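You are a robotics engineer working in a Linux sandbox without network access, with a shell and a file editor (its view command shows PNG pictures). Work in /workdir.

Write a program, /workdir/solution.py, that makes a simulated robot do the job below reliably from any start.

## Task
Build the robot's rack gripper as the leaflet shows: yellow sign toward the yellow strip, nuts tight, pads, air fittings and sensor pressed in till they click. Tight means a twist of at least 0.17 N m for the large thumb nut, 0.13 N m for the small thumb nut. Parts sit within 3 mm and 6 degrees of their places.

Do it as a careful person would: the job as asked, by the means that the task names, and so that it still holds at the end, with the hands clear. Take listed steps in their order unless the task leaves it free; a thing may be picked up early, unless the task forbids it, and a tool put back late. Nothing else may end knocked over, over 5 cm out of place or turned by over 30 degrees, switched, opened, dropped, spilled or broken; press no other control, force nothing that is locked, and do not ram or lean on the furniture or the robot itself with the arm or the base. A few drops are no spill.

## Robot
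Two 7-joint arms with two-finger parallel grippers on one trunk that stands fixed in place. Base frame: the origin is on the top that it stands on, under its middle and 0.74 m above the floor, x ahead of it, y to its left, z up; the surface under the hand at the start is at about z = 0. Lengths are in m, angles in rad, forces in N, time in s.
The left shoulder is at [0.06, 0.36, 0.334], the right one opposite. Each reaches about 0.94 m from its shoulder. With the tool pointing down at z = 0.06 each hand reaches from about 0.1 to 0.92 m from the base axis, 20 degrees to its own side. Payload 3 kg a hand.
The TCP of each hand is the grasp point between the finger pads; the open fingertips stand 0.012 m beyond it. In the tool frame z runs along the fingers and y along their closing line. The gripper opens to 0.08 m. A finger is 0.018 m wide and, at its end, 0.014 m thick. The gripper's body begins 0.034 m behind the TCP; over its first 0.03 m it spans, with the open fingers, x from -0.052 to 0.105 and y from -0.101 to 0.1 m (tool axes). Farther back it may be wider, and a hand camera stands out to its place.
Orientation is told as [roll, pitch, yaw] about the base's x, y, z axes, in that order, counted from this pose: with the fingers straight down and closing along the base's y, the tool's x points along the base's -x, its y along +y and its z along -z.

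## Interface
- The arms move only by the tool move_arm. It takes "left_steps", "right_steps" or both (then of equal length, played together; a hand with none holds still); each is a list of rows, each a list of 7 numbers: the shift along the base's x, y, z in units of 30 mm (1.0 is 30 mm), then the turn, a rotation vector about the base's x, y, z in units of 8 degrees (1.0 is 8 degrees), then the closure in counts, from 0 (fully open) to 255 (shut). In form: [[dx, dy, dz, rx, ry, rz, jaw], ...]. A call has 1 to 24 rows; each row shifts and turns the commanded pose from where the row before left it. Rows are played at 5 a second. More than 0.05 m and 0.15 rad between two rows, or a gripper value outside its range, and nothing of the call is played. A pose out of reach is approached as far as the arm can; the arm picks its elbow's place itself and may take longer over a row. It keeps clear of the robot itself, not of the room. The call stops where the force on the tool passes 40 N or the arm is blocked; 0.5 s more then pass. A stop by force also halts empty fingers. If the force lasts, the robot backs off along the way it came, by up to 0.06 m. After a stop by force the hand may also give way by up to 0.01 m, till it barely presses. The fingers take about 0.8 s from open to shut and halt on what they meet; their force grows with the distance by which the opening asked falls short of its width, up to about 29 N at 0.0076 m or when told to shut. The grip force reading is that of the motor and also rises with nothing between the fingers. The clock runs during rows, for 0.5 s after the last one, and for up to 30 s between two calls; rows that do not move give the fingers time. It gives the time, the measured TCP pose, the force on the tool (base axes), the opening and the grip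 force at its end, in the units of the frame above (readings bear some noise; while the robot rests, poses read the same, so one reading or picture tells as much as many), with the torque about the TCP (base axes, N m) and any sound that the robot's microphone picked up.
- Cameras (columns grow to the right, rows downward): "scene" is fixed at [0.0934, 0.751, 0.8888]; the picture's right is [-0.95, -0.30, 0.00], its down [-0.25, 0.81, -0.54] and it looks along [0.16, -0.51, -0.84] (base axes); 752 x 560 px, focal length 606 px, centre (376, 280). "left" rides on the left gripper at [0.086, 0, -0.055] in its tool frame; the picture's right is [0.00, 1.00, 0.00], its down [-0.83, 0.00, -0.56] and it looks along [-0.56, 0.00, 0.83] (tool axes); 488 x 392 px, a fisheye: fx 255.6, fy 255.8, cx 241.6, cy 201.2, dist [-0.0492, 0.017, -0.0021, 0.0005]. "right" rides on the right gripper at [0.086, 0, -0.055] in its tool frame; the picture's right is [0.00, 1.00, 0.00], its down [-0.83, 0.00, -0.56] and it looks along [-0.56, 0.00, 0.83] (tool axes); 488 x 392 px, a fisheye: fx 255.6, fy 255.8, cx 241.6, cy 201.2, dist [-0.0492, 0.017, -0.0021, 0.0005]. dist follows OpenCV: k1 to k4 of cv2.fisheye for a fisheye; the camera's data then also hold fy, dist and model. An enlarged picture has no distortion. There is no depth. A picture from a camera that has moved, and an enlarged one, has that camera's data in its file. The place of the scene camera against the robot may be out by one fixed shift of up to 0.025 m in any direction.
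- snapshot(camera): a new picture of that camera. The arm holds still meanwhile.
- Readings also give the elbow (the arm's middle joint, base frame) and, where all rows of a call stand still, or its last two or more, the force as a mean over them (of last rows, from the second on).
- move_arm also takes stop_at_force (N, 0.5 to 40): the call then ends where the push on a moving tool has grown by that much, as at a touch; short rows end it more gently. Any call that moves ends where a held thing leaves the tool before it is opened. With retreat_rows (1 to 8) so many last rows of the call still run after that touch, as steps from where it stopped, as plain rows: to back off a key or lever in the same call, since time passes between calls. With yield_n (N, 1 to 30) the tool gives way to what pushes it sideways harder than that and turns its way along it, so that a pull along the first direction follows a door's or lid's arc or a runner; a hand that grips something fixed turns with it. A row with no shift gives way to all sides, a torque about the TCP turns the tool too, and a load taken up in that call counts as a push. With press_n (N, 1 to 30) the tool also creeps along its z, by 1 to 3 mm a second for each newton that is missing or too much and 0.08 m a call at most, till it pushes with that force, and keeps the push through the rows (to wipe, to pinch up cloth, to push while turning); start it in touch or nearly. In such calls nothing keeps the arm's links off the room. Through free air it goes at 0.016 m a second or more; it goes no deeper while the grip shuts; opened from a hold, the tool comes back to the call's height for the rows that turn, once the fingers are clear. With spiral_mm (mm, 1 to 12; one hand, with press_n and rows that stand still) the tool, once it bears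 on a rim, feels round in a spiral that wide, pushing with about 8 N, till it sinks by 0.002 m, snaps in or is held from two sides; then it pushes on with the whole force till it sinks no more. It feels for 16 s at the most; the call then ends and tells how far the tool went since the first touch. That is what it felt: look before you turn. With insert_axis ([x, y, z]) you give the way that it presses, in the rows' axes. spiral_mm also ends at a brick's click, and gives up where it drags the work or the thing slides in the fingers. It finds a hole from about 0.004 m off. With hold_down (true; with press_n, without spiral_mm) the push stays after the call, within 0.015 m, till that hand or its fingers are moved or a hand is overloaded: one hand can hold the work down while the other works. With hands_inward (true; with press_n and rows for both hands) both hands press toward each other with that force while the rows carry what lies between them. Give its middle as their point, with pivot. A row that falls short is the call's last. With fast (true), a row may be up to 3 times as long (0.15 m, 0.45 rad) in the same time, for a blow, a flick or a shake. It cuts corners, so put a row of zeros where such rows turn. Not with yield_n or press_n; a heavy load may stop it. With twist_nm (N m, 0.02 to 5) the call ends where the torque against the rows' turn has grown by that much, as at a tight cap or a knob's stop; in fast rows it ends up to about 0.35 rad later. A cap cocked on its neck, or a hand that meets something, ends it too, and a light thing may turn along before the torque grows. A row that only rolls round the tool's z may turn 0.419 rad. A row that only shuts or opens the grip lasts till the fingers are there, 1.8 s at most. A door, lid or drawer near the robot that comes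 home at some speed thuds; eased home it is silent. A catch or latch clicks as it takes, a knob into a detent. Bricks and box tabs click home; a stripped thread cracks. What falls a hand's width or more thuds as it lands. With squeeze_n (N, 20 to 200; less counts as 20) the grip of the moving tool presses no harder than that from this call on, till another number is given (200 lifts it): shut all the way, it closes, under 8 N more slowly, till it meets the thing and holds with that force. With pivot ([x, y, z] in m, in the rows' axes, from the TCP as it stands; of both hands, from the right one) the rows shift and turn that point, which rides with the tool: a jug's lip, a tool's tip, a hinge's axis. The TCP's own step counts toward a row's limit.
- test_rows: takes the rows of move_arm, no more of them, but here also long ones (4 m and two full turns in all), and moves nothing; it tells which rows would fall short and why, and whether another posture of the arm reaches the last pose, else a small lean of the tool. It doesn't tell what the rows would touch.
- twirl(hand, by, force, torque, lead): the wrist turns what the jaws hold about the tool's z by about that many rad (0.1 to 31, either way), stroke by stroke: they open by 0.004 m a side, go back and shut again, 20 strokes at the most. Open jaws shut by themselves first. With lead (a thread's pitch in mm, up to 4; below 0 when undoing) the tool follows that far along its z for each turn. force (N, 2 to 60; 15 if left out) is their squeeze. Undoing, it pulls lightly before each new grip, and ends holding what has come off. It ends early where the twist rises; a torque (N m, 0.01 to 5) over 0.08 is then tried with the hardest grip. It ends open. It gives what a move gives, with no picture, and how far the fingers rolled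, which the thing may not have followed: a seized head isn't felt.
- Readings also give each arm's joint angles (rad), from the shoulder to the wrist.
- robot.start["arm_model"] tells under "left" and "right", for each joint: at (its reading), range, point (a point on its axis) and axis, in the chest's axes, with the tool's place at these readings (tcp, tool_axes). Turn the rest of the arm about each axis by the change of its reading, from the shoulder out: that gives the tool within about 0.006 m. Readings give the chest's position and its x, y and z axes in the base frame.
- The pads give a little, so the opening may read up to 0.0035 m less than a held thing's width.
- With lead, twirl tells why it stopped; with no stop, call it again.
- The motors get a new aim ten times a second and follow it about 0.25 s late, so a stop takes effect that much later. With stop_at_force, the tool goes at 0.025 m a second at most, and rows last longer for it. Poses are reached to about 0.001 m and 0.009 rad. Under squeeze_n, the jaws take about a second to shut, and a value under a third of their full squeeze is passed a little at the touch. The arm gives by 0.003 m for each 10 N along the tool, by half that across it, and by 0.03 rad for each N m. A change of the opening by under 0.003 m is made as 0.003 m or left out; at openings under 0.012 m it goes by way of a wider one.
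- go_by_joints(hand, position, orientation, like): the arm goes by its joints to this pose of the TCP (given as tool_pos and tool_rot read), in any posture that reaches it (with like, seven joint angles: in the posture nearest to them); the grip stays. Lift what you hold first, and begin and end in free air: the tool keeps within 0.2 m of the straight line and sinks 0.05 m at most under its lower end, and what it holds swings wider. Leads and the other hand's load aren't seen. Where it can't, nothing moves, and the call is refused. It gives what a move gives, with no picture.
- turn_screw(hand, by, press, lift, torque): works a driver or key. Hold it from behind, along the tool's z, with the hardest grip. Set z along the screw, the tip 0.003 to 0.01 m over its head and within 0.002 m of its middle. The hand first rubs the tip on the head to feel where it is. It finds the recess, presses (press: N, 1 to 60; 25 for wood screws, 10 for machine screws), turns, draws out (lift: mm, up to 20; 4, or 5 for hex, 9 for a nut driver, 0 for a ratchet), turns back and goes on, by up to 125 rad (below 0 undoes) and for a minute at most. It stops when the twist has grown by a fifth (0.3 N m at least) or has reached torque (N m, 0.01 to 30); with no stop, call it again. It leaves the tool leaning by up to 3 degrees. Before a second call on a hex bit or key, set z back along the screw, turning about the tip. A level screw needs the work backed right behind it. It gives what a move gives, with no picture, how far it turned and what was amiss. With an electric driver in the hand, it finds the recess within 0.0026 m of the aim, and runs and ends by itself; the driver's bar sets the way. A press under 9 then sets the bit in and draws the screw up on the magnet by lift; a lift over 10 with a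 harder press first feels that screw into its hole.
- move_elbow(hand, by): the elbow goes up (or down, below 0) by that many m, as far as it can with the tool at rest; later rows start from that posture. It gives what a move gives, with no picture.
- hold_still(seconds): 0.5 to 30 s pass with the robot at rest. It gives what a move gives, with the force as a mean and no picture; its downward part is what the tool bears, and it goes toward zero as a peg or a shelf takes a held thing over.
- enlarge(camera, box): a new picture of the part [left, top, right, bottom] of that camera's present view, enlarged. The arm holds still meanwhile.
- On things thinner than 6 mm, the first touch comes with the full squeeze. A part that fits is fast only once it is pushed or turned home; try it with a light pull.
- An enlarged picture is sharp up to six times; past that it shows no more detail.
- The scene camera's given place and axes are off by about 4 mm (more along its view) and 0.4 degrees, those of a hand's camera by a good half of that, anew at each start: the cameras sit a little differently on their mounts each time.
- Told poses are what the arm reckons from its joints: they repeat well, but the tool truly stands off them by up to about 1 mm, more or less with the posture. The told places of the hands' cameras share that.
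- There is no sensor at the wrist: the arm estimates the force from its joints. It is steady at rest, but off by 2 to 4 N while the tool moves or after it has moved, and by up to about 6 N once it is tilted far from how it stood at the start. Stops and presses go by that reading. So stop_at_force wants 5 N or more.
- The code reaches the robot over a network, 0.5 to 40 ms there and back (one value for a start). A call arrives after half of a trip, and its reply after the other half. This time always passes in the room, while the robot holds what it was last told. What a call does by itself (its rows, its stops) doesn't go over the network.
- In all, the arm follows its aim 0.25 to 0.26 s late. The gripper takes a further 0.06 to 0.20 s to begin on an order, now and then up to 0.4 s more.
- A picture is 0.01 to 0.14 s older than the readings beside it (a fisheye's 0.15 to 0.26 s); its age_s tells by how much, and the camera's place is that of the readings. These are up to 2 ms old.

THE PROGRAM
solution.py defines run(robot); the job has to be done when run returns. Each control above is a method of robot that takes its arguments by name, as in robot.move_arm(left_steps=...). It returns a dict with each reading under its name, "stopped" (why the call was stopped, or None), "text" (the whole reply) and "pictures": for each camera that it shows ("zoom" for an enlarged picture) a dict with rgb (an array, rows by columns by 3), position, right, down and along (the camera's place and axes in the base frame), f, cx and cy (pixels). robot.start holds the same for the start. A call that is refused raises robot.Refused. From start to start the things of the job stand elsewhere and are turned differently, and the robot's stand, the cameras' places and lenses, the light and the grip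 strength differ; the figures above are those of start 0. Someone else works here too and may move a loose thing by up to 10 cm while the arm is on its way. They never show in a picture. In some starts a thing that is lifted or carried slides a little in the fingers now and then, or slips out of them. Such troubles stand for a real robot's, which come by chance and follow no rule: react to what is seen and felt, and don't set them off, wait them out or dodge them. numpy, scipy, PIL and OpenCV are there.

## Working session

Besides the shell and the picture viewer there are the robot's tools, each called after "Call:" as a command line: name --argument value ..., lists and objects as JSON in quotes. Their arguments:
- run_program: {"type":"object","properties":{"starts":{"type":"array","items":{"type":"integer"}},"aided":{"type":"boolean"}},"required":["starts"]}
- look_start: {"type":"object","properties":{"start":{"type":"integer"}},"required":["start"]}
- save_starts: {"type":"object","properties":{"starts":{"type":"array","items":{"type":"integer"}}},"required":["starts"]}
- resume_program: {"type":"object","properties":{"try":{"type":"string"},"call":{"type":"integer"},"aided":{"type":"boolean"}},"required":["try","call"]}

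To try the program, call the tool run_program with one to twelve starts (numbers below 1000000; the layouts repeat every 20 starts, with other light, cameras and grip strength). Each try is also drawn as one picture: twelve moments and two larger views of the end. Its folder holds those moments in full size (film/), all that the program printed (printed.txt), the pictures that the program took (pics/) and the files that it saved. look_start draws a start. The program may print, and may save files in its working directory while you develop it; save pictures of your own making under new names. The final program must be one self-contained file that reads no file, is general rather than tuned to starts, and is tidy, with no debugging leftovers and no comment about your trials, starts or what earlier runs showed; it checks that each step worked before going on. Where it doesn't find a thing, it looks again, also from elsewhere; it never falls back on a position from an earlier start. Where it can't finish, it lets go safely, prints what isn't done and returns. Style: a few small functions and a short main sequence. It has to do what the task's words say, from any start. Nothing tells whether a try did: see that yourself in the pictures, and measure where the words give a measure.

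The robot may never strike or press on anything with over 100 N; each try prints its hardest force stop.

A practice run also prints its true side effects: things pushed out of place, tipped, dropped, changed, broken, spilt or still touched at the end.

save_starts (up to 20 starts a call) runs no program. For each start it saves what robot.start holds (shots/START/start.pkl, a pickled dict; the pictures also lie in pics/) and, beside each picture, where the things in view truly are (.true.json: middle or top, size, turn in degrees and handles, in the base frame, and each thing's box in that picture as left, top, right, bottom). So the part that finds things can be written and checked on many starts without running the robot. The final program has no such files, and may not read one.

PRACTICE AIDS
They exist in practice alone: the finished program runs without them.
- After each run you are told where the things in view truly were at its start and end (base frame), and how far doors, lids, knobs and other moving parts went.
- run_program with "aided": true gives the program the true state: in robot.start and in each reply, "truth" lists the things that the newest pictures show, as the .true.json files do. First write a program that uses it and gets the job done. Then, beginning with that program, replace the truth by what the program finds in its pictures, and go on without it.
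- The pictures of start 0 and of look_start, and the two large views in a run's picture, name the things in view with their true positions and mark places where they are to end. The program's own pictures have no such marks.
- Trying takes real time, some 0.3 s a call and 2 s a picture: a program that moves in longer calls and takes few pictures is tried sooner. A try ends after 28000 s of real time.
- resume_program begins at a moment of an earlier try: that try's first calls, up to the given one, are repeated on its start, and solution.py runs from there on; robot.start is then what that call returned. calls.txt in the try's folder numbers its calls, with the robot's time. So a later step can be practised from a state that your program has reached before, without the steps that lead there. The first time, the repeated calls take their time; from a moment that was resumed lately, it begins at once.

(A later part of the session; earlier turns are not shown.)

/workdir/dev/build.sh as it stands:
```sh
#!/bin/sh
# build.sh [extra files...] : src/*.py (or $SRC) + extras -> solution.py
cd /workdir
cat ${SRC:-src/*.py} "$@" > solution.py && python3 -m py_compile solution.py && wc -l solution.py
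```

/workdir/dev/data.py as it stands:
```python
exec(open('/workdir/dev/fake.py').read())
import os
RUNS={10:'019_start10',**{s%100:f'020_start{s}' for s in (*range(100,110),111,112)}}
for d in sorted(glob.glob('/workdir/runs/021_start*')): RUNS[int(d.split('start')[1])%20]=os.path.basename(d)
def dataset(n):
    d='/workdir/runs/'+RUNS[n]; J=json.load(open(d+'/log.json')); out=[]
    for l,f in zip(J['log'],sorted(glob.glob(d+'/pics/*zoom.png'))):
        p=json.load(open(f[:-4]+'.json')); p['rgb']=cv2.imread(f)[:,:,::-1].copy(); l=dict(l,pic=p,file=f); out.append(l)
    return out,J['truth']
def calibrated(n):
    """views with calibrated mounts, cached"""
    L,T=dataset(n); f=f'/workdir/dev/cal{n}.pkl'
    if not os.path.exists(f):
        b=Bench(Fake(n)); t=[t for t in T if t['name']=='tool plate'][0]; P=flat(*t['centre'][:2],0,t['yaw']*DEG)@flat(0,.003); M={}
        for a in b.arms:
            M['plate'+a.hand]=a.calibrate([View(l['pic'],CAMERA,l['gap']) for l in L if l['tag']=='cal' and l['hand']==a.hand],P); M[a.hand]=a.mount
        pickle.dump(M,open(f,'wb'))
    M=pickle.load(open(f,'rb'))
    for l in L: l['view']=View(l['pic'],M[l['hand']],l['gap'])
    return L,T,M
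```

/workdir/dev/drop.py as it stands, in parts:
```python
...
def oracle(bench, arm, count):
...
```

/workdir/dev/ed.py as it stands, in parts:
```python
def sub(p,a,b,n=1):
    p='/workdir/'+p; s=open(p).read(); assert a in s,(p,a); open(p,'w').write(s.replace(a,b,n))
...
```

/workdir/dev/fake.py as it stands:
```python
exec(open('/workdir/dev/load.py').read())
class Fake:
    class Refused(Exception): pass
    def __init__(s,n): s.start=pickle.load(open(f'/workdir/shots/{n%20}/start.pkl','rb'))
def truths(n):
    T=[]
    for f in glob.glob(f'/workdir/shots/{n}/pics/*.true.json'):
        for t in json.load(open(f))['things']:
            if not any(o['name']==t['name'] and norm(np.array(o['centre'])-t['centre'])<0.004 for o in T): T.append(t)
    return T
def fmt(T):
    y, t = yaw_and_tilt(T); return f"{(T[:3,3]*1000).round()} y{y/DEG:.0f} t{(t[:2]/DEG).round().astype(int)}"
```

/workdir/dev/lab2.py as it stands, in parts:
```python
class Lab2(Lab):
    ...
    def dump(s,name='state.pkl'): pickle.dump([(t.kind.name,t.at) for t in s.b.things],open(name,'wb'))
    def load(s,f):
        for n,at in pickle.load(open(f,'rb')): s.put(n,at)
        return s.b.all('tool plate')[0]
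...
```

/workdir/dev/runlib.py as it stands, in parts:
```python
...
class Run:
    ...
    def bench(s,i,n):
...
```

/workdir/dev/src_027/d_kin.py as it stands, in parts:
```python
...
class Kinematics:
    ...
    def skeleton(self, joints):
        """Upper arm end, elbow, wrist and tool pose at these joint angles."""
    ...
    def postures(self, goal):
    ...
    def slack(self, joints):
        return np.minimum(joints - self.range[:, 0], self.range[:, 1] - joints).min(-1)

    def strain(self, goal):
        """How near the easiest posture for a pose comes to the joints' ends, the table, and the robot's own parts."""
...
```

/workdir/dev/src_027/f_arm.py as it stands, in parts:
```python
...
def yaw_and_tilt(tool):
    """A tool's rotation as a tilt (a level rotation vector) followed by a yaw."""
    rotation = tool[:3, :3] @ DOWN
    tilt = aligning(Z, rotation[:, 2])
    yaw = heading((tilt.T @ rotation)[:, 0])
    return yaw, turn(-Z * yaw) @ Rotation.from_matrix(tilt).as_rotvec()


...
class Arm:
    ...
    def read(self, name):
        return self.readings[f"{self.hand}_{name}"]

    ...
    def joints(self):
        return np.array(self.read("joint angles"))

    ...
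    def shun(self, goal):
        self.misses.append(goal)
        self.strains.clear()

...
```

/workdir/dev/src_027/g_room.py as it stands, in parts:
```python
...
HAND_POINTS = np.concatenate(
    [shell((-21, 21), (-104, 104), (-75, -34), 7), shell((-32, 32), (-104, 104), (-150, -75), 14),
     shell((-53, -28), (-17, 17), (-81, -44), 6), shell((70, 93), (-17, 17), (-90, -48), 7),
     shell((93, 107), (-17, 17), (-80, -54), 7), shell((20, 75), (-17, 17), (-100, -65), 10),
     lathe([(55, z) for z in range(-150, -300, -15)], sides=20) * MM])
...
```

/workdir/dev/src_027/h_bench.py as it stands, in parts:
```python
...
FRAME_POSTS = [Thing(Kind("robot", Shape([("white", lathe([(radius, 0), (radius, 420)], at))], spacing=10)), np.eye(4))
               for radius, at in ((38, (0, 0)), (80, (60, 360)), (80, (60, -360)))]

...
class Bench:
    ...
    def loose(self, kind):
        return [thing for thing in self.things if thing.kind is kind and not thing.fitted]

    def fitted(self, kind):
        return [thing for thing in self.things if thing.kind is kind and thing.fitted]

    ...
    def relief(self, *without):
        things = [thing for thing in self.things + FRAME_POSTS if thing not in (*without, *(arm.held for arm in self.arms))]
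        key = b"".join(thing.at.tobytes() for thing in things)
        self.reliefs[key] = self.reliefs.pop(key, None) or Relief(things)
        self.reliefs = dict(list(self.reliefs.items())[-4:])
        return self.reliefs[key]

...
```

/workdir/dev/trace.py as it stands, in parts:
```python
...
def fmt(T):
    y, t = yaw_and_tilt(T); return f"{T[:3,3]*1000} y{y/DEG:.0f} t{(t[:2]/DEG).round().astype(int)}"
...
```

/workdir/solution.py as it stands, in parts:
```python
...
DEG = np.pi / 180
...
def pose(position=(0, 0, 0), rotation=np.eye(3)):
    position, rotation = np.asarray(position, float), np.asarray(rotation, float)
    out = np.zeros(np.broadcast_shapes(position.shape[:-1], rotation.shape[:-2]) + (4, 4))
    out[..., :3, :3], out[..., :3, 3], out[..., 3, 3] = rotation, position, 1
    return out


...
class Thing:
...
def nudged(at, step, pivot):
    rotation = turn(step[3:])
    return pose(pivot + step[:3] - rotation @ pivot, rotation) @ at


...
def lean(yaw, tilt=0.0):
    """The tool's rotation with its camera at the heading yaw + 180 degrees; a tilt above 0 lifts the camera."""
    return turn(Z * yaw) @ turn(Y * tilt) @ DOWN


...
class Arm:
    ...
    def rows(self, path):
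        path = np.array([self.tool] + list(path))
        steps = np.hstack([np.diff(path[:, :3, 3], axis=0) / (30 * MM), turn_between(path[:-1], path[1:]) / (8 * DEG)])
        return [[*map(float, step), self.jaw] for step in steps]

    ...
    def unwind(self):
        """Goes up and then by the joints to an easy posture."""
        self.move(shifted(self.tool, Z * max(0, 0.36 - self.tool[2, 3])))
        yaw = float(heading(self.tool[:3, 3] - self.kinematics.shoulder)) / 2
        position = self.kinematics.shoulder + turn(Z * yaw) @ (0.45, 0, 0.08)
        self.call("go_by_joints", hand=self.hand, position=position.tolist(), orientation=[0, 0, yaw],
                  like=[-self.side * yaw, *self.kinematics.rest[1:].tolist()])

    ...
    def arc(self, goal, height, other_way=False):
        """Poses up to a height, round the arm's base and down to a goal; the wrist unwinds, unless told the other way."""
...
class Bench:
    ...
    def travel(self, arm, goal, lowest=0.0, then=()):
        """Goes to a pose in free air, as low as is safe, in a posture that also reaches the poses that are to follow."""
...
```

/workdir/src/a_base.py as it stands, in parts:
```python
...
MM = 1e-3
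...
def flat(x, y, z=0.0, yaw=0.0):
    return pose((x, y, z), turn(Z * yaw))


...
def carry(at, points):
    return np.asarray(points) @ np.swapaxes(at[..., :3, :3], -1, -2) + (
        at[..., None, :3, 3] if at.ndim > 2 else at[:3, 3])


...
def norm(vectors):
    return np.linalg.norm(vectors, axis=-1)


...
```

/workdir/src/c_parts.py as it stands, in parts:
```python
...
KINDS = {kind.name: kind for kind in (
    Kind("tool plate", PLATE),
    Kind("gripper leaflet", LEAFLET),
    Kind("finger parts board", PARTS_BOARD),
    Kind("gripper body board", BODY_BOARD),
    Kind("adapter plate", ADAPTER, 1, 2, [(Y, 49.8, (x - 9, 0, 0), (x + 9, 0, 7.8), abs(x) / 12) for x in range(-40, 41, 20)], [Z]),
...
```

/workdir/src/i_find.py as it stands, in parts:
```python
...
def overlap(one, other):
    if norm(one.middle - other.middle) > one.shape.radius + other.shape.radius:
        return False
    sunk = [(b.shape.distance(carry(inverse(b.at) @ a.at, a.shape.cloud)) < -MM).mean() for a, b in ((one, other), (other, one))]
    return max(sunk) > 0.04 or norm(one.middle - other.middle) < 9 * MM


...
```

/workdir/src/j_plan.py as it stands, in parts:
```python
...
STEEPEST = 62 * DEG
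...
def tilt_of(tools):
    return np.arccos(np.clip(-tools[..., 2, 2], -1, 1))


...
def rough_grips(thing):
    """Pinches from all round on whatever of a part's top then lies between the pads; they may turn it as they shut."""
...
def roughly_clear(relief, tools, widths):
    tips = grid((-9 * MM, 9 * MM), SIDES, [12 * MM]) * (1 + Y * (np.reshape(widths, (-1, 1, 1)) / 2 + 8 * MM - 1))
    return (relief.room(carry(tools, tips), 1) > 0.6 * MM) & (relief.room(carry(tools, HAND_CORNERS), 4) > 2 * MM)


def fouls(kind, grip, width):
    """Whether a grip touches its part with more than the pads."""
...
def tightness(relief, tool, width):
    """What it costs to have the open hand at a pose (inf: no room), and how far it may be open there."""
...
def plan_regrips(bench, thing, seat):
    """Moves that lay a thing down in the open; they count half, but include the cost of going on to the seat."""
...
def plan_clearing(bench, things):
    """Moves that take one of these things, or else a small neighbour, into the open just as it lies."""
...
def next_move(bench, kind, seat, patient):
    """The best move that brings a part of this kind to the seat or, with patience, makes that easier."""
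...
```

```bash
cd /workdir && cat > dev/or2.py <<'E'
exec(open('/workdir/dev/runlib.py').read())
D=pickle.load(open('dev/oracle.pkl','rb'))
def grp(d):
    p=d[1][:2,3]; own=np.array([.06,.36*(1-2*d[0])])
    return int(np.argmin([norm(p-own),norm(p-own*(1,-1)),norm(p)]))
for g,name in enumerate(('own','other','post')):
    S=[d for d in D if grp(d)==g]; print(name,len(S))
    for lo,hi in ((0,.5),(.5,1),(1,1.5),(1.5,2),(2,3),(3,6)):
        s=[d for d in S if lo<=d[4]<hi]
        if s: print('  ',lo,hi,len(s),round(np.mean([d[3] for d in s]),2))
# own base: clearance of hand points from the shoulder axis
S=[d for d in D if grp(d)==0]
for name,pts in (('HAND',HAND_POINTS),('nowrist',HAND_POINTS[HAND_POINTS[:,2]>-.149])):
  f=np.array([norm((carry(d[1],pts)[:,:2]-(.06,.36*(1-2*d[0])))).min() for d in S]); ok=np.array([d[3] for d in S])
  print(name,[(round(lo,2),int(((f>=lo)&(f<lo+.01)).sum()),round(ok[(f>=lo)&(f<lo+.01)].mean(),2)) for lo in np.arange(.06,.17,.01) if ((f>=lo)&(f<lo+.01)).any()])
E
OPENBLAS_NUM_THREADS=1 python dev/or2.py; grep "TEST" runs/027_start14/trace.txt | tail -30 | cut -c1-260 | sed -n '1,8p'
```

```text
own 732
   0 0.5 103 1.0
   0.5 1 80 1.0
   1 1.5 70 0.94
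   1.5 2 85 0.78
   2 3 117 0.4
   3 6 277 0.02
other 959
   0 0.5 155 0.95
   0.5 1 83 0.87
   1 1.5 73 0.63
   1.5 2 78 0.33
   2 3 175 0.09
   3 6 395 0.0
post 509
   0 0.5 232 0.98
   0.5 1 75 0.95
   1 1.5 60 0.8
   1.5 2 37 0.59
   2 3 56 0.34
   3 6 49 0.06
HAND [(np.float64(0.06), 17, np.float64(0.0)), (np.float64(0.07), 25, np.float64(0.0)), (np.float64(0.08), 38, np.float64(0.0)), (np.float64(0.09), 48, np.float64(0.1)), (np.float64(0.1), 57, np.float64(0.25)), (np.float64(0.11), 57, np.float64(0.4)), (np.float64(0.12), 75, np.float64(0.43)), (np.float64(0.13), 77, np.float64(0.43)), (np.float64(0.14), 73, np.float64(0.64)), (np.float64(0.15), 52, np.float64(0.67)), (np.float64(0.16), 54, np.float64(0.89)), (np.float64(0.17), 37, np.float64(0.92))]
nowrist [(np.float64(0.06), 17, np.float64(0.0)), (np.float64(0.07), 25, np.float64(0.0)), (np.float64(0.08), 34, np.float64(0.0)), (np.float64(0.09), 51, np.float64(0.1)), (np.float64(0.1), 56, np.float64(0.25)), (np.float64(0.11), 59, np.float64(0.39)), (np.float64(0.12), 74, np.float64(0.43)), (np.float64(0.13), 76, np.float64(0.43)), (np.float64(0.14), 74, np.float64(0.64)), (np.float64(0.15), 52, np.float64(0.67)), (np.float64(0.16), 53, np.float64(0.91)), (np.float64(0.17), 37, np.float64(0.92))]
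1213 next_move>reaches>reaches>can_follow TEST 11 left hand would fall short: row 11 (row 11: the arm would meet the robot's body; short by 0.127 m and 0.0 rad; another posture of the arm reaches the last pose)
1214 next_move>reaches>reaches>can_follow TEST 12 left hand would fall short: row 5, 6, 7, 8, 9, 10, 11, 12 (row 5: joint 2, 7 at its end (1 is at the shoulder); short by 0.057 m and 0.262 rad; another posture of the arm reaches the last pose)
1215 next_move>reaches>reaches>can_follow TEST 11 left hand would fall short: row 11 (row 11: the arm would meet the robot's body; short by 0.135 m and 0.0 rad; another posture of the arm reaches the last pose)
1216 next_move>reaches>reaches>can_follow TEST 11 left hand would fall short: row 7, 8, 9, 10, 11 (row 7: joint 2, 7 at its end (1 is at the shoulder); short by 0.054 m and 0.105 rad; another posture of the arm reaches the last pose)
1217 next_move>reaches>reaches>can_follow TEST 11 left hand would fall short: row 10, 11 (row 10: the arm would meet the other arm; short by 0.014 m and 0.035 rad; no clear posture reaches the last pose from here; it does with the tool turned by [-0.192, 0.175
1218 next_move>reaches>reaches>can_follow TEST 11 left hand would fall short: row 7, 8, 9, 10, 11 (row 7: joint 2, 7 at its end (1 is at the shoulder); short by 0.06 m and 0.122 rad; no clear posture reaches the last pose from here; it does with the tool turne
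1223 next_move>reaches>reaches>can_follow TEST 11 left hand would fall short: row 11 (row 11: the arm would meet the robot's body; short by 0.077 m and 0.0 rad; no clear posture reaches the last pose from here; it does with the tool turned by [-0.192, 0.175, 0
1224 next_move>reaches>reaches>can_follow TEST 13 left hand would fall short: row 5, 6, 7, 8, 9, 10, 11, 12, 13 (row 5: joint 2, 7 at its end (1 is at the shoulder); short by 0.011 m and 0.052 rad; no clear posture reaches the last pose from here; it does with
```

```bash
cd /workdir && cat dev/p1.py | head -30; cat > dev/g14.py <<'E'
exec(open('/workdir/dev/runlib.py').read())
r=Run('027_start14'); b=r.bench(len(r.S)-1,14); kind=KINDS['small thumb nut']; th=b.loose(kind)[0]
print(th.middle, th.at[:3,2])
here,rest=b.relief(),b.relief(th)
for name,(grips,widths,flaws) in (('exact',kind.grips),('rough',rough_grips(th))):
    picks=th.at@grips
    u=np.nonzero((tilt_of(picks)<STEEPEST)&(abs(picks[:,2,1])<.6))[0]; u=u[roughly_clear(here,picks[u],widths[u]+.002)]
    print(name,len(grips),len(u))
    for arm in b.arms:
        s=np.array([arm.strain(picks[i]) for i in u]); n=0
        for k in np.argsort(s+0.1*flaws[u]):
            i=u[k]
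            if tightness(here,picks[i],widths[i])[0]<9 and not fouls(kind,grips[i],widths[i]):
                print('  ',arm.hand,round(s[k],2),round(flaws[i],2),fmt(picks[i]),round(widths[i]*1000,1)); n+=1
                if n>3: break
seat=b.fitted(KINDS['gripper body'])[0].at@flat(0,.02,.048)
b.reaches=lambda arm,*g: all([arm.kinematics.strain(x)<2.0 or arm.shun(x) for x in g]) or print('no',arm.hand,[(fmt(x),round(arm.kinematics.strain(x),1)) for x in g])
t0=time.time(); m=next_move(b,kind,seat,True); print(time.time()-t0,m.cost,m.rough,m.arm.hand,fmt(th.at@m.grip),fmt(m.goal@m.grip))
E
OPENBLAS_NUM_THREADS=1 python dev/g14.py 2>&1 | cut -c1-200
```

```text
exec(open('/workdir/dev/data.py').read())
def draw(v,items,f=None):
    im=np.clip(v.image[:,:,::-1]*1.2,0,255).astype(np.uint8).copy()
    for shape,at in items:
        for p in v.project(visible_edges(shape,at,v)[0])[0]: cv2.circle(im,tuple(np.round(p*16).astype(int)),8,(255,0,255),-1,cv2.LINE_AA,4)
    if f: cv2.imwrite(f,im)
    return im
if __name__=='__main__':
  for n in map(int,sys.argv[1:]):
    L,T=dataset(n); V=[View(l['pic'],CAMERA,l['gap']) for l in L[:4]]
    for name,z,vs in (('tool plate',0,[1]),('finger parts board',0,[0,1]),('gripper body board',0,[3]),('adapter plate',.018,[3]),('gripper body',.011,[3]),('gripper leaflet',0,[2])):
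        k=KINDS[name]; t0=time.time(); res=[]
        for i in vs:
            v=V[i]; P=grid(np.arange(0.1,0.75,k.step),np.arange(-0.45,0.7,k.step),[z]); P=P[v.frames(P)]
            for s,at in guesses(k,[v],P,4):
                at=fit(k.shape,at,[v],1.2*k.step,(.02,.02,.001,.002,.002,.2)); e=evidence(k.shape,at,v); res.append((2*e[1]-e[0],e[1]/max(e[0],1e-9),s,at))
        res.sort(key=lambda r:-r[0]); t=[t for t in T if t['name']==name][0]; at=res[0][3]
        other=[r for r in res if apart(k,r[3],at)>0.02]
        print(n,f"{name:20s} {time.time()-t0:.1f}s d",((carry(at,k.shape.middle)-t['centre'])*1000).round(),round(wrap(heading(at[:,0])-t['yaw']*DEG)/DEG),np.array(res[0][:3]),np.array(other[0][:3]) if other else '')
def crop(v,shape,at,size=300,span=None):
    c=carry(at,shape.middle); px=v.project(c)[0]; half=(span or shape.radius*1.25)/v.pixel_size(c); k=size/2/half
    A=np.array([[k,0,size/2-k*px[0]],[0,k,size/2-k*px[1]]]); im=cv2.warpAffine(np.clip(v.image[:,:,::-1]*1.4,0,255).astype(np.uint8),A,(size,size),flags=cv2.INTER_CUBIC)
    P,Tn,_=visible_edges(shape,at,v)
    if len(P):
        reach=max(1.5,0.6*MM/v.pixel_size(c)); _,o,s=v.find_edges(P,Tn,reach); s=s*np.exp(-.7*(o/reach)**2)
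        for p,q in zip(v.project(P)[0]*k+A[:,2],s): cv2.circle(im,tuple(np.round(p*16).astype(int)),16,(255,int(255*q),int(255*(1-q))) ,-1,cv2.LINE_AA,4)
    return im
def sheet(ims,cols=6,f='pics/m.png'):
    ims=ims+[ims[0]*0]*(-len(ims)%cols); cv2.imwrite(f,np.vstack([np.hstack(ims[i:i+cols]) for i in range(0,len(ims),cols)]))
[ 0.16 -0.28  0.01] [-1.   -0.05  0.01]
exact 63688 339
   left 0.5 1.03 [ 164. -276.   18.] y4 t[ 3 41] 19.2
   left 0.37 2.46 [ 161. -273.   21.] y-1 t[-13  35] 19.2
   left 0.5 1.26 [ 165. -276.   19.] y4 t[ 3 41] 19.2
   left 0.39 2.61 [ 163. -276.   22.] y4 t[ 3 46] 19.2
   right 1.8 2.61 [ 163. -276.   22.] y4 t[ 3 46] 19.2
   right 2.58 2.46 [ 161. -273.   21.] y-1 t[-13  35] 19.2
   right 2.77 1.03 [ 164. -276.   18.] y4 t[ 3 41] 19.2
   right 2.77 1.26 [ 165. -276.   19.] y4 t[ 3 41] 19.2
rough 11618 267
   left 0.79 3.18 [ 169. -275.   19.] y0 t[ 0 34] 19.4
   left 0.79 3.24 [ 170. -275.   18.] y0 t[ 0 34] 19.4
   left 0.79 3.29 [ 172. -275.   17.] y0 t[ 0 34] 19.4
   left 0.79 3.37 [ 174. -275.   16.] y0 t[ 0 34] 19.4
   right 3.85 3.18 [ 169. -275.   19.] y0 t[ 0 34] 19.4
   right 3.85 3.24 [ 170. -275.   18.] y0 t[ 0 34] 19.4
   right 3.85 3.29 [ 172. -275.   17.] y0 t[ 0 34] 19.4
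   right 3.85 3.37 [ 174. -275.   16.] y0 t[ 0 34] 19.4
6.444681406021118 2.8180672592241365 False left [ 161. -276.   17.] y-176 t[ -3 -26] [503. 262.  18.] y30 t[  0 -25]
```

```bash
cd /workdir && cat dev/data.py | head -20; cat > dev/near.py <<'E'
exec(open('/workdir/dev/runlib.py').read())
out=[]
for n in range(20):
    L,T=dataset(n)
    for t in T:
        if t['name'] in KINDS and KINDS[t['name']].clamps:
            p=np.array(t['centre']); out.append((min(norm(p[:2]-(.06,.36)),norm(p[:2]-(.06,-.36))),n,t['name'],p,t.get('tilt')))
for o in sorted(out,key=lambda o:o[0])[:14]: print(round(o[0],3),*o[1:3],o[3]*1000,o[4])
print()
for o in sorted(out,key=lambda o:o[3][0])[:8]: print(round(o[0],3),*o[1:3],o[3]*1000,o[4])
E
OPENBLAS_NUM_THREADS=1 python dev/near.py 2>&1 | cut -c1-200
```

```text
exec(open('/workdir/dev/fake.py').read())
import os
RUNS={10:'019_start10',**{s%100:f'020_start{s}' for s in (*range(100,110),111,112)}}
for d in sorted(glob.glob('/workdir/runs/021_start*')): RUNS[int(d.split('start')[1])%20]=os.path.basename(d)
def dataset(n):
    d='/workdir/runs/'+RUNS[n]; J=json.load(open(d+'/log.json')); out=[]
    for l,f in zip(J['log'],sorted(glob.glob(d+'/pics/*zoom.png'))):
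        p=json.load(open(f[:-4]+'.json')); p['rgb']=cv2.imread(f)[:,:,::-1].copy(); l=dict(l,pic=p,file=f); out.append(l)
    return out,J['truth']
def calibrated(n):
    """views with calibrated mounts, cached"""
    L,T=dataset(n); f=f'/workdir/dev/cal{n}.pkl'
    if not os.path.exists(f):
        b=Bench(Fake(n)); t=[t for t in T if t['name']=='tool plate'][0]; P=flat(*t['centre'][:2],0,t['yaw']*DEG)@flat(0,.003); M={}
        for a in b.arms:
            M['plate'+a.hand]=a.calibrate([View(l['pic'],CAMERA,l['gap']) for l in L if l['tag']=='cal' and l['hand']==a.hand],P); M[a.hand]=a.mount
        pickle.dump(M,open(f,'wb'))
    M=pickle.load(open(f,'rb'))
    for l in L: l['view']=View(l['pic'],M[l['hand']],l['gap'])
    return L,T,M
0.134 14 small thumb nut [ 165. -276.    9.] 90
0.153 18 gripper body [209. 395.  41.] 0
0.159 14 gripper body [212. 312.  41.] 0
0.165 15 small thumb nut [ 183. -250.    8.] 0
0.171 8 gripper body [231. 365.  41.] 0
0.182 19 gripper body [240. 331.  41.] 0
0.186 8 small thumb nut [ 129. -187.    8.] 0
0.192 3 small thumb nut [ 146. -188.    8.] 0
0.195 1 gripper body [248. 410.  41.] 0
0.196 8 small thumb nut [ 237. -276.    9.] 90
0.197 11 gripper body [257. 367.  41.] 0
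0.199 19 small thumb nut [ 188. -208.    8.] 0
0.207 17 gripper body [255. 430.  41.] 0
0.212 15 gripper body [265. 415.  41.] 0

0.186 8 small thumb nut [ 129. -187.    8.] 0
0.314 3 large thumb nut [140.  56.   9.] 0
0.354 14 large thumb nut [140. -15.   9.] 0
0.192 3 small thumb nut [ 146. -188.    8.] 0
0.369 8 large thumb nut [150.   2.   9.] 0
0.345 18 large thumb nut [152.  27.   9.] 0
0.299 18 large thumb nut [155.  76.   9.] 0
0.134 14 small thumb nut [ 165. -276.    9.] 90
```

```bash
cd /workdir && cat > dev/orun.py <<'E'
import pickle
def run(robot):
    bench = Bench(robot); kind = KINDS["small thumb nut"]
    st = pickle.load(open("/workdir/runs/027_start14/states.pkl", "rb"))[-1]
    at0 = [at for name, at, f, _ in st["things"] if name == kind.name and not f][0]
    bench.things = []; out = []
    grips, widths, flaws = kind.grips
    for arm, park in ((bench.arms[0], (0.25, -0.68, -45)), (bench.arms[0], (0.06, -0.73, -90)), (bench.arms[1], (0.25, 0.68, 45))):
        other = bench.arms[arm is bench.arms[0]]
        bench.travel(other, pose((*park[:2], 0.42), lean(park[2] * DEG)), 0.3); arm.unwind(); print(other.joints)
        for spin in (0, 45, 90, 135):
            thing = Thing(kind, nudged(at0, np.array([0, 0, 0, 0, 0, spin * DEG]), carry(at0, kind.shape.middle)))
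            bench.things = [thing]; here = bench.relief(); picks = thing.at @ grips; seen = set()
            u = np.nonzero((tilt_of(picks) < STEEPEST + 0.2) & (abs(picks[:, 2, 1]) < .6))[0]; u = u[roughly_clear(here, picks[u], widths[u] + .002)]
            for i in u[np.argsort(flaws[u])]:
                key = np.round(picks[i][:3, :3] * 6).astype(int).tobytes()
                if key in seen or arm.kinematics.strain(picks[i]) > 4 or tightness(here, picks[i], widths[i])[0] > 9 or fouls(kind, grips[i], widths[i]): continue
                seen.add(key); texts = []
                for way in (False, True):
                    texts.append(robot.test_rows(**{f"{arm.hand}_steps": arm.rows(arm.arc(picks[i], 0.16, way))})["text"][:400])
                    if "every row is" in texts[-1]: break
                out.append((arm.hand, park, spin, picks[i], flaws[i], widths[i], texts))
        bench.things = []
    pickle.dump(out, open("oracle.pkl", "wb")); print(len(out))
E
dev/build.sh dev/orun.py; tail -3 solution.py | cut -c1-100
```

```text
1912 solution.py
                out.append((arm.hand, park, spin, picks[i], flaws[i], widths[i], texts))
        bench.things = []
    pickle.dump(out, open("oracle.pkl", "wb")); print(len(out))
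```

Call:
run_program --starts '[14]' --aided true

```text
start 14: the program ran to its end; ended at 31 s after 319 calls; force stops 0; side effects: none; picture: runs/029_start14/film.png
truly, at the start (base frame, m): tool plate middle [0.319, 0.054, 0.026], turned -5.0 degrees; adapter plate middle [0.366, 0.307, 0.022], turned -83.0 degrees; gripper body middle [0.212, 0.312, 0.041], turned 42.0 degrees; gripper finger middle [0.331, -0.127, 0.035], turned 117.0 degrees; gripper finger middle [0.305, -0.17, 0.035], turned -90.0 degrees; large thumb nut middle [0.14, -0.015, 0.009], turned -13.0 degrees; small thumb nut middle [0.264, -0.258, 0.019], turned 89.0 degrees; finger pad middle [0.356, -0.271, 0.018], turned 79.0 degrees; large thumb nut middle [0.277, -0.134, 0.02], turned 81.0 degrees; small thumb nut middle [0.165, -0.276, 0.009], turned 93.0 degrees; finger pad middle [0.427, -0.302, 0.011], turned -97.0 degrees; green air fitting middle [0.35, -0.206, 0.018], turned -151.0 degrees; red air fitting middle [0.331, -0.064, 0.007], turned 111.0 degrees; rack sensor middle [0.394, -0.25, 0.043], turned -90.0 degrees; gripper leaflet middle [0.614, -0.07, 0.133], turned -91.0 degrees
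truly, at the end (base frame, m): tool plate middle [0.319, 0.054, 0.026], turned -5.0 degrees; adapter plate middle [0.366, 0.307, 0.022], turned -83.0 degrees; gripper body middle [0.212, 0.312, 0.041], turned 42.0 degrees; gripper finger middle [0.331, -0.127, 0.035], turned 117.0 degrees; gripper finger middle [0.305, -0.17, 0.035], turned -90.0 degrees; large thumb nut middle [0.14, -0.015, 0.009], turned -13.0 degrees; small thumb nut middle [0.264, -0.258, 0.019], turned 89.0 degrees; finger pad middle [0.356, -0.271, 0.018], turned 79.0 degrees; large thumb nut middle [0.277, -0.134, 0.02], turned 81.0 degrees; small thumb nut middle [0.165, -0.276, 0.009], turned 93.0 degrees; finger pad middle [0.427, -0.302, 0.011], turned -97.0 degrees; green air fitting middle [0.35, -0.206, 0.018], turned -151.0 degrees; red air fitting middle [0.331, -0.064, 0.007], turned 111.0 degrees; rack sensor middle [0.394, -0.25, 0.043], turned -90.0 degrees; teal scrub top middle [0.434, 0.629, 0.041], its own corners (two of the hem, then the upper outer ends) [[0.32, 0.635, 0.002], [0.451, 0.654, 0.001], [0.334, 0.528, 0.006], [0.363, 0.698, 0.001]], the middle of its top edge [0.567, 0.602, 0.003], 13% lying open
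[-0.532 -0.654 -0.396  2.41  -0.248  1.353 -0.017]
[-0.897 -0.71  -0.525  2.403 -0.337  1.391  0.326]
[-0.445 -0.684 -0.464  2.409 -0.295  1.368  0.031]
164
```

```bash
cd /workdir && cat > dev/or3.py <<'E'
exec(open('/workdir/dev/runlib.py').read())
D=pickle.load(open('runs/029_start14/oracle.pkl','rb')); b=Bench(Fake(14))
from itertools import groupby
for k,g in groupby(D,key=lambda d:d[:3]):
    g=list(g); ok=[d for d in g if any('every row is' in t for t in d[6])]; arm=b.arms[k[0]=='right']
    print(k,len(g),len(ok))
    for d in (g if k[2]==0 else ok[:4]): print('    ',any('every row is' in t for t in d[6]),fmt(d[3]),round(d[4],1),round(d[5]*1000),round(arm.kinematics.strain(d[3]),1), re.sub(r'.*\(row \d+: ','',d[6][0])[:100] if 'every' not in d[6][0] else '')
E
OPENBLAS_NUM_THREADS=1 python dev/or3.py 2>&1 | cut -c1-170
```

```text
('left', (0.25, -0.68, -45), 0) 21 0
     False [ 163. -276.   16.] y-177 t[ -3 -11] 0.1 19 3.1 the arm would meet the other arm; short by 0.022 m and 0.07 rad; no clear posture reaches the last p
     False [ 164. -276.   17.] y-177 t[ -3 -16] 0.2 19 2.6 the arm would meet the other arm; short by 0.011 m and 0.035 rad; no clear posture reaches the last 
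     False [ 165. -276.   17.] y-176 t[ -3 -26] 0.2 19 1.7 the arm would meet the robot's body; short by 0.008 m and 0.035 rad; no clear posture reaches the la
     False [ 165. -271.   16.] y-87 t[ -1 -32] 0.3 16 1.4 the arm would meet the robot's body; short by 0.008 m and 0.017 rad; no clear posture reaches the la
     False [ 165. -271.   16.] y93 t[ 1 32] 0.3 16 1.4 the arm would meet the other arm; short by 0.074 m and 0.419 rad; no clear posture reaches the last 
     False [ 165. -274.   17.] y93 t[ 1 37] 0.3 16 1.7 the arm would meet the robot's body; short by 0.014 m and 0.07 rad; no clear posture reaches the las
     False [ 164. -276.   17.] y4 t[ 3 46] 1.0 19 0.3 the arm would meet the robot's body; short by 0.144 m and 0.0 rad; no clear posture reaches the last
     False [ 165. -276.   16.] y4 t[ 3 51] 1.0 19 0.4 the arm would meet the robot's body; short by 0.144 m and 0.0 rad; another posture of the arm reache
     False [ 170. -273.   19.] y-177 t[12 -1] 1.0 19 2.7 the arm would meet the other arm; short by 0.028 m and 0.105 rad; no clear posture reaches the last 
     False [ 164. -276.   18.] y4 t[ 3 41] 1.0 19 0.6 the arm would meet the robot's body; short by 0.143 m and 0.0 rad; no clear posture reaches the last
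     False [ 157. -273.   20.] y-178 t[ 13 -16] 1.3 19 1.9 the arm would meet the other arm; short by 0.011 m and 0.035 rad; no clear posture reaches the last 
     False [ 158. -273.   21.] y-179 t[ 13 -21] 1.4 19 1.5 the arm would meet the robot's body; short by 0.139 m and 0.0 rad; no clear posture reaches the last
     False [ 159. -273.   21.] y-180 t[ 13 -25] 1.5 19 1.2 the arm would meet the robot's body; short by 0.132 m and 0.0 rad; no clear posture reaches the last
     False [ 161. -276.   22.] y-176 t[ -3 -36] 1.7 19 1.0 the arm would meet the other arm; short by 0.01 m and 0.035 rad; another posture of the arm reaches 
     False [ 163. -273.   21.] y-177 t[12 -6] 1.8 19 2.5 the arm would meet the other arm; short by 0.02 m and 0.07 rad; no clear posture reaches the last po
     False [ 158. -273.   21.] y1 t[-13  21] 2.2 19 1.5 the arm would meet the robot's body; short by 0.132 m and 0.0 rad; no clear posture reaches the last
     False [ 159. -273.   21.] y0 t[-13  25] 2.3 19 1.2 the arm would meet the robot's body; short by 0.139 m and 0.0 rad; no clear posture reaches the last
     False [ 165. -273.   20.] y2 t[-13  16] 2.5 19 1.7 the arm would meet the robot's body; short by 0.135 m and 0.0 rad; no clear posture reaches the last
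     False [ 162. -273.   21.] y-1 t[-14  40] 2.5 19 0.3 the arm would meet the robot's body; short by 0.128 m and 0.0 rad; no clear posture reaches the last
     False [ 163. -273.   21.] y-2 t[-14  45] 2.6 19 0.3 the arm would meet the robot's body; short by 0.127 m and 0.0 rad; no clear posture reaches the last
     False [ 164. -273.   21.] y-3 t[-14  50] 2.6 19 0.3 the arm would meet the robot's body; short by 0.126 m and 0.0 rad; no clear posture reaches the last
('left', (0.25, -0.68, -45), 45) 21 6
     True [ 165. -275.   17.] y-131 t[ -3 -26] 0.2 19 1.2 
     True [ 163. -278.   17.] y-131 t[ -3 -31] 0.2 19 0.9 
     True [ 165. -276.   16.] y49 t[ 3 51] 1.0 19 0.5 
     True [ 159. -277.   21.] y-135 t[ 13 -30] 1.6 19 1.0 
('left', (0.25, -0.68, -45), 90) 11 0
('left', (0.25, -0.68, -45), 135) 10 4
     True [ 164. -275.   17.] y-132 t[  1 -28] 0.3 16 1.2 
     True [ 165. -275.   17.] y-132 t[  1 -33] 0.3 16 0.7 
     True [ 166. -273.   17.] y48 t[-1 48] 0.3 16 0.5 
     True [ 168. -271.   18.] y48 t[-1 53] 0.8 16 0.5 
('left', (0.06, -0.73, -90), 0) 21 0
     False [ 163. -276.   16.] y-177 t[ -3 -11] 0.1 19 3.1 the arm would meet the other arm; short by 0.048 m and 0.157 rad; no clear posture reaches the last 
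     False [ 164. -276.   17.] y-177 t[ -3 -16] 0.2 19 2.6 the arm would meet the other arm; short by 0.024 m and 0.087 rad; no clear posture reaches the last 
     False [ 165. -276.   17.] y-176 t[ -3 -26] 0.2 19 1.7 the arm would meet the robot's body; short by 0.012 m and 0.035 rad; no clear posture reaches the la
     False [ 165. -271.   16.] y-87 t[ -1 -32] 0.3 16 1.4 the arm would meet the robot's body; short by 0.01 m and 0.017 rad; no clear posture reaches the las
     False [ 165. -271.   16.] y93 t[ 1 32] 0.3 16 1.4 the arm would meet the robot's body; short by 0.011 m and 0.052 rad; no clear posture reaches the la
     False [ 165. -274.   17.] y93 t[ 1 37] 0.3 16 1.7 the arm would meet the robot's body; short by 0.015 m and 0.07 rad; no clear posture reaches the las
     False [ 164. -276.   17.] y4 t[ 3 46] 1.0 19 0.3 the arm would meet the other arm; short by 0.031 m and 0.035 rad; no clear posture reaches the last 
     False [ 165. -276.   16.] y4 t[ 3 51] 1.0 19 0.4 the arm would meet the other arm; short by 0.013 m and 0.017 rad; another posture of the arm reaches
     False [ 170. -273.   19.] y-177 t[12 -1] 1.0 19 2.7 the arm would meet the other arm; short by 0.044 m and 0.157 rad; no clear posture reaches the last 
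     False [ 164. -276.   18.] y4 t[ 3 41] 1.0 19 0.6 the arm would meet the other arm; short by 0.042 m and 0.035 rad; no clear posture reaches the last 
     False [ 157. -273.   20.] y-178 t[ 13 -16] 1.3 19 1.9 the arm would meet the other arm; short by 0.018 m and 0.07 rad; no clear posture reaches the last p
     False [ 158. -273.   21.] y-179 t[ 13 -21] 1.4 19 1.5 the arm would meet the other arm; short by 0.007 m and 0.035 rad; no clear posture reaches the last 
     False [ 159. -273.   21.] y-180 t[ 13 -25] 1.5 19 1.2 the arm would meet the other arm; short by 0.012 m and 0.035 rad; no clear posture reaches the last 
     False [ 161. -276.   22.] y-176 t[ -3 -36] 1.7 19 1.0 the arm would meet the other arm; short by 0.021 m and 0.07 rad; another posture of the arm reaches 
     False [ 163. -273.   21.] y-177 t[12 -6] 1.8 19 2.5 the arm would meet the other arm; short by 0.039 m and 0.14 rad; no clear posture reaches the last p
     False [ 158. -273.   21.] y1 t[-13  21] 2.2 19 1.5 the arm would meet the robot's body; short by 0.133 m and 0.0 rad; no clear posture reaches the last
     False [ 159. -273.   21.] y0 t[-13  25] 2.3 19 1.2 the arm would meet the robot's body; short by 0.139 m and 0.0 rad; no clear posture reaches the last
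     False [ 165. -273.   20.] y2 t[-13  16] 2.5 19 1.7 the arm would meet the other arm; short by 0.006 m and 0.0 rad; no clear posture reaches the last po
     False [ 162. -273.   21.] y-1 t[-14  40] 2.5 19 0.3 the arm would meet the robot's body; short by 0.128 m and 0.0 rad; no clear posture reaches the last
     False [ 163. -273.   21.] y-2 t[-14  45] 2.6 19 0.3 the arm would meet the robot's body; short by 0.127 m and 0.0 rad; no clear posture reaches the last
     False [ 164. -273.   21.] y-3 t[-14  50] 2.6 19 0.3 the arm would meet the robot's body; short by 0.126 m and 0.0 rad; no clear posture reaches the last
('left', (0.06, -0.73, -90), 45) 21 4
     True [ 165. -275.   17.] y-131 t[ -3 -26] 0.2 19 1.2 
     True [ 163. -278.   17.] y-131 t[ -3 -31] 0.2 19 0.9 
     True [ 159. -277.   21.] y-135 t[ 13 -30] 1.6 19 1.0 
     True [ 163. -278.   22.] y-131 t[ -3 -36] 1.7 19 0.6 
('left', (0.06, -0.73, -90), 90) 11 0
('left', (0.06, -0.73, -90), 135) 10 3
     True [ 164. -275.   17.] y-132 t[  1 -28] 0.3 16 1.2 
     True [ 165. -275.   17.] y-132 t[  1 -33] 0.3 16 0.7 
     True [ 168. -271.   18.] y48 t[-1 53] 0.8 16 0.5 
('right', (0.25, 0.68, 45), 0) 11 0
     False [ 165. -276.   17.] y-176 t[ -3 -21] 0.2 19 3.9 the arm would meet the robot's body; short by 0.015 m and 0.122 rad; no clear posture reaches the la
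     False [ 165. -274.   17.] y93 t[ 1 42] 0.3 16 2.7 the arm would meet the robot's body; short by 0.011 m and 0.052 rad; no clear posture reaches the la
     False [ 164. -269.   17.] y93 t[ 1 37] 0.6 16 3.5 joint 2, 4 at its end (1 is at the shoulder); short by 0.018 m and 0.087 rad; no clear posture reach
     False [ 165. -270.   18.] y94 t[ 1 52] 0.8 16 1.8 the arm would meet the robot's body; short by 0.011 m and 0.052 rad; no clear posture reaches the la
     False [ 164. -276.   17.] y4 t[ 3 46] 1.0 19 2.4 the arm would meet the robot's body; short by 0.004 m and 0.017 rad; no clear posture reaches the la
     False [ 165. -276.   16.] y4 t[ 3 51] 1.0 19 2.0 the arm would meet the robot's body; short by 0.145 m and 0.0 rad; another posture of the arm reache
     False [ 164. -276.   18.] y4 t[ 3 41] 1.0 19 2.9 the arm would meet the robot's body; short by 0.01 m and 0.017 rad; no clear posture reaches the las
     False [ 161. -273.   21.] y-1 t[-13  35] 2.5 19 2.7 the arm would meet the robot's body; short by 0.13 m and 0.0 rad; no clear posture reaches the last 
     False [ 162. -273.   21.] y-1 t[-14  40] 2.5 19 2.2 the arm would meet the robot's body; short by 0.13 m and 0.0 rad; no clear posture reaches the last 
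     False [ 163. -273.   21.] y-2 t[-14  45] 2.6 19 1.8 the arm would meet the robot's body; short by 0.129 m and 0.0 rad; no clear posture reaches the last
     False [ 164. -273.   21.] y-3 t[-14  50] 2.6 19 1.4 the arm would meet the robot's body; short by 0.127 m and 0.0 rad; no clear posture reaches the last
('right', (0.25, 0.68, 45), 45) 12 2
     True [ 165. -276.   16.] y49 t[ 3 51] 1.0 19 1.8 
     True [ 162. -274.   21.] y42 t[-14  50] 2.6 19 1.9 
('right', (0.25, 0.68, 45), 90) 9 0
('right', (0.25, 0.68, 45), 135) 6 2
     True [ 166. -273.   17.] y48 t[-1 48] 0.3 16 2.0 
     True [ 168. -271.   18.] y48 t[-1 53] 0.8 16 1.6 
```

```bash
cd /workdir && cat > dev/or4.py <<'E'
exec(open('/workdir/dev/runlib.py').read())
from scipy.optimize import minimize
D=pickle.load(open('dev/oracle.pkl','rb')); B=[Bench(Fake(15)).arms[0],Bench(Fake(16)).arms[1]]; b=Bench(Fake(14))
rows=[(B[d[0]],d[1],d[3]) for d in D]+[(b.arms[d[0]=='right'],d[3],any('every row' in t for t in d[6])) for d in pickle.load(open('runs/029_start14/oracle.pkl','rb')) if d[1][2]!=-90]*3
F=[]
for arm,goal,ok in rows:
    k=arm.kinematics; joints=k.postures(goal); joints=joints[(k.slack(joints)>.06)&(abs(joints[:,4])<2)]
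    _,elbow,wrist,_=k.skeleton(joints)
    F.append((k.shoulder,goal,ok,joints,elbow,wrist,k.slack(joints)))
pickle.dump(F,open('/tmp/F.pkl','wb'))
ok=np.array([f[2] for f in F]); bases=np.array([(.06,.36),(.06,-.36)])
d=np.array([norm(carry(f[1],HAND_POINTS[HAND_POINTS[:,2]>-.149])[:,None,:2]-bases).min() for f in F]); s=np.array([r[0].kinematics.strain(r[1]) for r in rows])
print('d   ',*[f"{lo:.1f}-" for lo in (0,.5,1,1.5,2,2.5,3)])
for lo in np.arange(.06,.18,.01):
    print(f"{lo:.2f}",*[f"{ok[m].sum():3d}/{m.sum():<3d}" for a,c in zip((0,.5,1,1.5,2,2.5,3),(.5,1,1.5,2,2.5,3,9)) for m in [(d>=lo)&(d<lo+.01)&(s>=a)&(s<c)]])
E
OPENBLAS_NUM_THREADS=1 python dev/or4.py 2>&1 | cut -c1-170
```

```text
d    0.0- 0.5- 1.0- 1.5- 2.0- 2.5- 3.0-
0.06   0/0     0/0     0/1     0/5     0/6     0/12    0/59 
0.07   0/1     0/1     0/4     0/6     0/16    0/24    0/61 
0.08   0/13    0/11    0/19    0/24    0/21    0/32    0/94 
0.09   0/8     2/10    3/20    0/34    8/42    2/13    1/82 
0.10   8/17   14/15   24/32   19/33    6/24    3/10    4/64 
0.11   7/13   16/17   16/17   14/29   15/27    3/11    3/50 
0.12  15/18   15/15   15/21   21/27   15/19    3/14    1/54 
0.13  17/17   15/16   13/13   18/22    6/17    5/27    1/35 
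0.14  30/30   18/18   20/20   20/26   10/21    1/20    0/12 
0.15  41/41   22/22   12/15   16/25    4/12    1/3     0/5  
0.16  39/39   35/35   31/33    3/4     1/3     0/1     0/4  
0.17  40/40   20/20    9/9     3/4     0/1     0/1     0/2  
```

```bash
cd /workdir && cp -r src dev/src_028 && cat dev/ed.py && cat > /tmp/e.py <<'E'
exec(open('/workdir/dev/ed.py').read())
sub('h_bench',"((38, (0, 0)), (80, (60, 360)), (80, (60, -360)))","((38, (0, 0)), (96, (60, 360)), (96, (60, -360)))")
sub('i_find',"return max(sunk) > 0.04 or norm(one.middle - other.middle) < 9 * MM","return max(sunk) > 0.04 or one.kind is other.kind and norm(one.middle - other.middle) < 9 * MM")
E
python /tmp/e.py; cat > dev/g14.py <<'E'
exec(open('/workdir/dev/runlib.py').read())
r=Run('027_start14'); kind=KINDS['small thumb nut']; bases=np.array([(.06,.36),(.06,-.36)])
for spin in (0,90,20):
  b=r.bench(len(r.S)-1,14); th=b.loose(kind)[0]; th.at=nudged(th.at,np.array([0,0,0,0,0,spin*DEG]),th.middle)
  seat=b.fitted(KINDS['gripper body'])[0].at@flat(0,.02,.048)
  def reaches(arm,*g):
    x=g[0]; d=norm(carry(x,HAND_POINTS[HAND_POINTS[:,2]>-.149])[:,None,:2]-bases).min(); print('  ',arm.hand,fmt(x),round(arm.kinematics.strain(x),1),round(d,3),round(time.time()-t0))
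    return arm.kinematics.strain(x)<2 and d>.115 or arm.shun(x)
  b.reaches=reaches
  t0=time.time(); m=next_move(b,kind,seat,True); print(time.time()-t0,m.cost,m.rough,m.arm.hand,fmt(th.at@m.grip),fmt(m.goal@m.grip),m.width,m.opening)
E
OPENBLAS_NUM_THREADS=1 python dev/g14.py 2>&1 | cut -c1-200
```

```text
def sub(p,a,b,n=1):
    p='/workdir/'+p; s=open(p).read(); assert a in s,(p,a); open(p,'w').write(s.replace(a,b,n))
def redef(p,name,text):
    """replace a top-level def/class (or method, when indented text) by name"""
    import re
    p='/workdir/'+p; s=open(p).read(); ind=re.match(r' *',text.lstrip('\n')).group() if text.strip() else ''
    m=re.search(rf'^{ind}(def|class) {name}\b.*?(?=^\n*(?:{"|".join(" "*k for k in range(0,len(ind)+1,4))})\S|\Z)',s,re.S|re.M); assert m,(p,name)
    open(p,'w').write(s[:m.start()]+(text.strip('\n')+'\n' if text.strip() else '')+(s[m.end():] if text.strip() else s[m.end():].lstrip('\n')))
   left [ 161. -276.   17.] y-176 t[ -3 -26] 1.8 0.097 5
   left [ 164. -276.   18.] y4 t[ 3 41] 0.6 0.085 9
   left [ 167. -276.   16.] y-177 t[ -3 -11] 3.0 0.09 12
   right [ 165. -276.   17.] y-176 t[ -3 -21] 3.9 0.096 16
   right [ 164. -276.   18.] y4 t[ 3 41] 2.9 0.085 22
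   left [ 161. -273.   21.] y2 t[-13  16] 1.8 0.084 26
   left [ 164. -276.   18.] y4 t[ 3 41] 0.6 0.085 32
   left [ 161. -276.   17.] y-176 t[ -3 -26] 1.8 0.097 37
   left [ 170. -273.   19.] y-177 t[12 -1] 2.7 0.084 42
   right [ 165. -276.   17.] y-176 t[ -3 -21] 3.9 0.096 48
   left [ 165. -276.   18.] y-10 t[ 0 34] 1.3 0.09 53
   right [ 164. -276.   18.] y4 t[ 3 41] 2.9 0.085 59
Traceback (most recent call last):
  File "/workdir/dev/g14.py", line 10, in <module>
    t0=time.time(); m=next_move(b,kind,seat,True); print(time.time()-t0,m.cost,m.rough,m.arm.hand,fmt(th.at@m.grip),fmt(m.goal@m.grip),m.width,m.opening)
                      ~~~~~~~~~^^^^^^^^^^^^^^^^^^
  File "<string>", line 1491, in next_move
x.Missing: the small thumb nut offers no gripTraceback (most recent call last):
  File "/tmp/e.py", line 2, in <module>
    sub('h_bench',"((38, (0, 0)), (80, (60, 360)), (80, (60, -360)))","((38, (0, 0)), (96, (60, 360)), (96, (60, -360)))")
    ~~~^^^^^^^^^^^^^^^^^^^^^^^^^^^^^^^^^^^^^^^^^^^^^^^^^^^^^^^^^^^^^^^^^^^^^^^^^^^^^^^^^^^^^^^^^^^^^^^^^^^^^^^^^^^^^^^^^^^
  File "<string>", line 2, in sub
FileNotFoundError: [Errno 2] No such file or directory: '/workdir/h_bench'
```

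```bash
cd /workdir && sed -i "s/'h_bench'/'src\/h_bench.py'/; s/'i_find'/'src\/i_find.py'/" /tmp/e.py && python /tmp/e.py; OPENBLAS_NUM_THREADS=1 python dev/g14.py 2>&1 | cut -c1-200
```

```text
   left [ 166. -276.   18.] y-176 t[ -3 -26] 1.7 0.101 6
   left [ 161. -273.   21.] y-1 t[-13  35] 0.5 0.101 10
   left [ 166. -276.   18.] y-176 t[ -3 -26] 1.7 0.101 15
   right [ 173. -275.   17.] y-176 t[ -3 -21] 4.0 0.103 20
   left [ 163. -273.   21.] y-180 t[ 13 -25] 1.0 0.104 24
   right [ 161. -273.   21.] y-1 t[-13  35] 2.7 0.101 29
   left [ 161. -273.   21.] y-1 t[-13  35] 0.5 0.101 34
   right [ 173. -275.   17.] y-176 t[ -3 -21] 4.0 0.103 40
   left [ 166. -276.   18.] y-176 t[ -3 -26] 1.7 0.101 45
   right [ 161. -273.   21.] y-1 t[-13  35] 2.7 0.101 51
   left [ 161. -273.   21.] y-1 t[-13  35] 0.5 0.101 56
   right [ 173. -275.   17.] y-176 t[ -3 -21] 4.0 0.103 62
Traceback (most recent call last):
  File "/workdir/dev/g14.py", line 10, in <module>
    t0=time.time(); m=next_move(b,kind,seat,True); print(time.time()-t0,m.cost,m.rough,m.arm.hand,fmt(th.at@m.grip),fmt(m.goal@m.grip),m.width,m.opening)
                      ~~~~~~~~~^^^^^^^^^^^^^^^^^^
  File "<string>", line 1491, in next_move
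x.Missing: the small thumb nut offers no grip
```

```bash
cd /workdir && cat > dev/g14b.py <<'E'
exec(open('/workdir/dev/runlib.py').read())
r=Run('027_start14'); kind=KINDS['small thumb nut']; bases=np.array([(.06,.36),(.06,-.36)])
b=r.bench(len(r.S)-1,14); th=b.loose(kind)[0]
seat=b.fitted(KINDS['gripper body'])[0].at@flat(0,.02,.048)
print([(round(m.cost,2),fmt(th.at@m.grip)) for m in plan_regrips(b,th,seat)])
print([(round(m.cost,2),m.rough,fmt(th.at@m.grip)) for m in plan_clearing(b,[th])])
grips,widths,flaws=rough_grips(th); picks=th.at@grips; here=b.relief()
Y_=np.array([np.round(np.r_[yaw_and_tilt(p)[0],yaw_and_tilt(p)[1][:2]]/DEG) for p in picks])
for y in range(-170,-100,10):
  for t in (-34,):
    u=np.nonzero((abs(Y_-(y,0,t))<3).all(1))[0]; u2=u[roughly_clear(here,picks[u],widths[u]+.002)] if len(u) else u
    u3=[i for i in u2 if tightness(here,picks[i],widths[i])[0]<9]; u4=[i for i in u3 if not fouls(kind,grips[i],widths[i])]
    print(y,t,len(u),len(u2),len(u3),len(u4),[(round(flaws[i],1),round(widths[i]*1000,1),round(b.arms[0].strain(picks[i]),1)) for i in u4[:3]])
E
OPENBLAS_NUM_THREADS=1 python dev/g14b.py 2>&1 | sed 's/np.float64//g' | cut -c1-250
```

```text
[((3.25), '[ 166. -276.   18.] y-176 t[ -3 -26]'), ((3.52), '[ 166. -276.   18.] y-176 t[ -3 -26]'), ((3.27), '[ 166. -276.   18.] y-176 t[ -3 -26]'), ((3.28), '[ 166. -276.   18.] y-176 t[ -3 -26]'), ((3.29), '[ 166. -276.   18.] y-176 t[ -3 -26]'),
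[((3.59), False, '[ 166. -276.   18.] y-176 t[ -3 -26]'), ((3.59), False, '[ 166. -276.   18.] y-176 t[ -3 -26]'), ((3.59), False, '[ 166. -276.   18.] y-176 t[ -3 -26]'), ((3.6), False, '[ 166. -276.   18.] y-176 t[ -3 -26]'), ((3.6), False, '[ 166.
-170 -34 38 0 0 0 []
-160 -34 33 0 0 0 []
-150 -34 40 0 0 0 []
-140 -34 37 0 0 0 []
-130 -34 31 0 0 0 []
-120 -34 38 0 0 0 []
-110 -34 47 0 0 0 []
```

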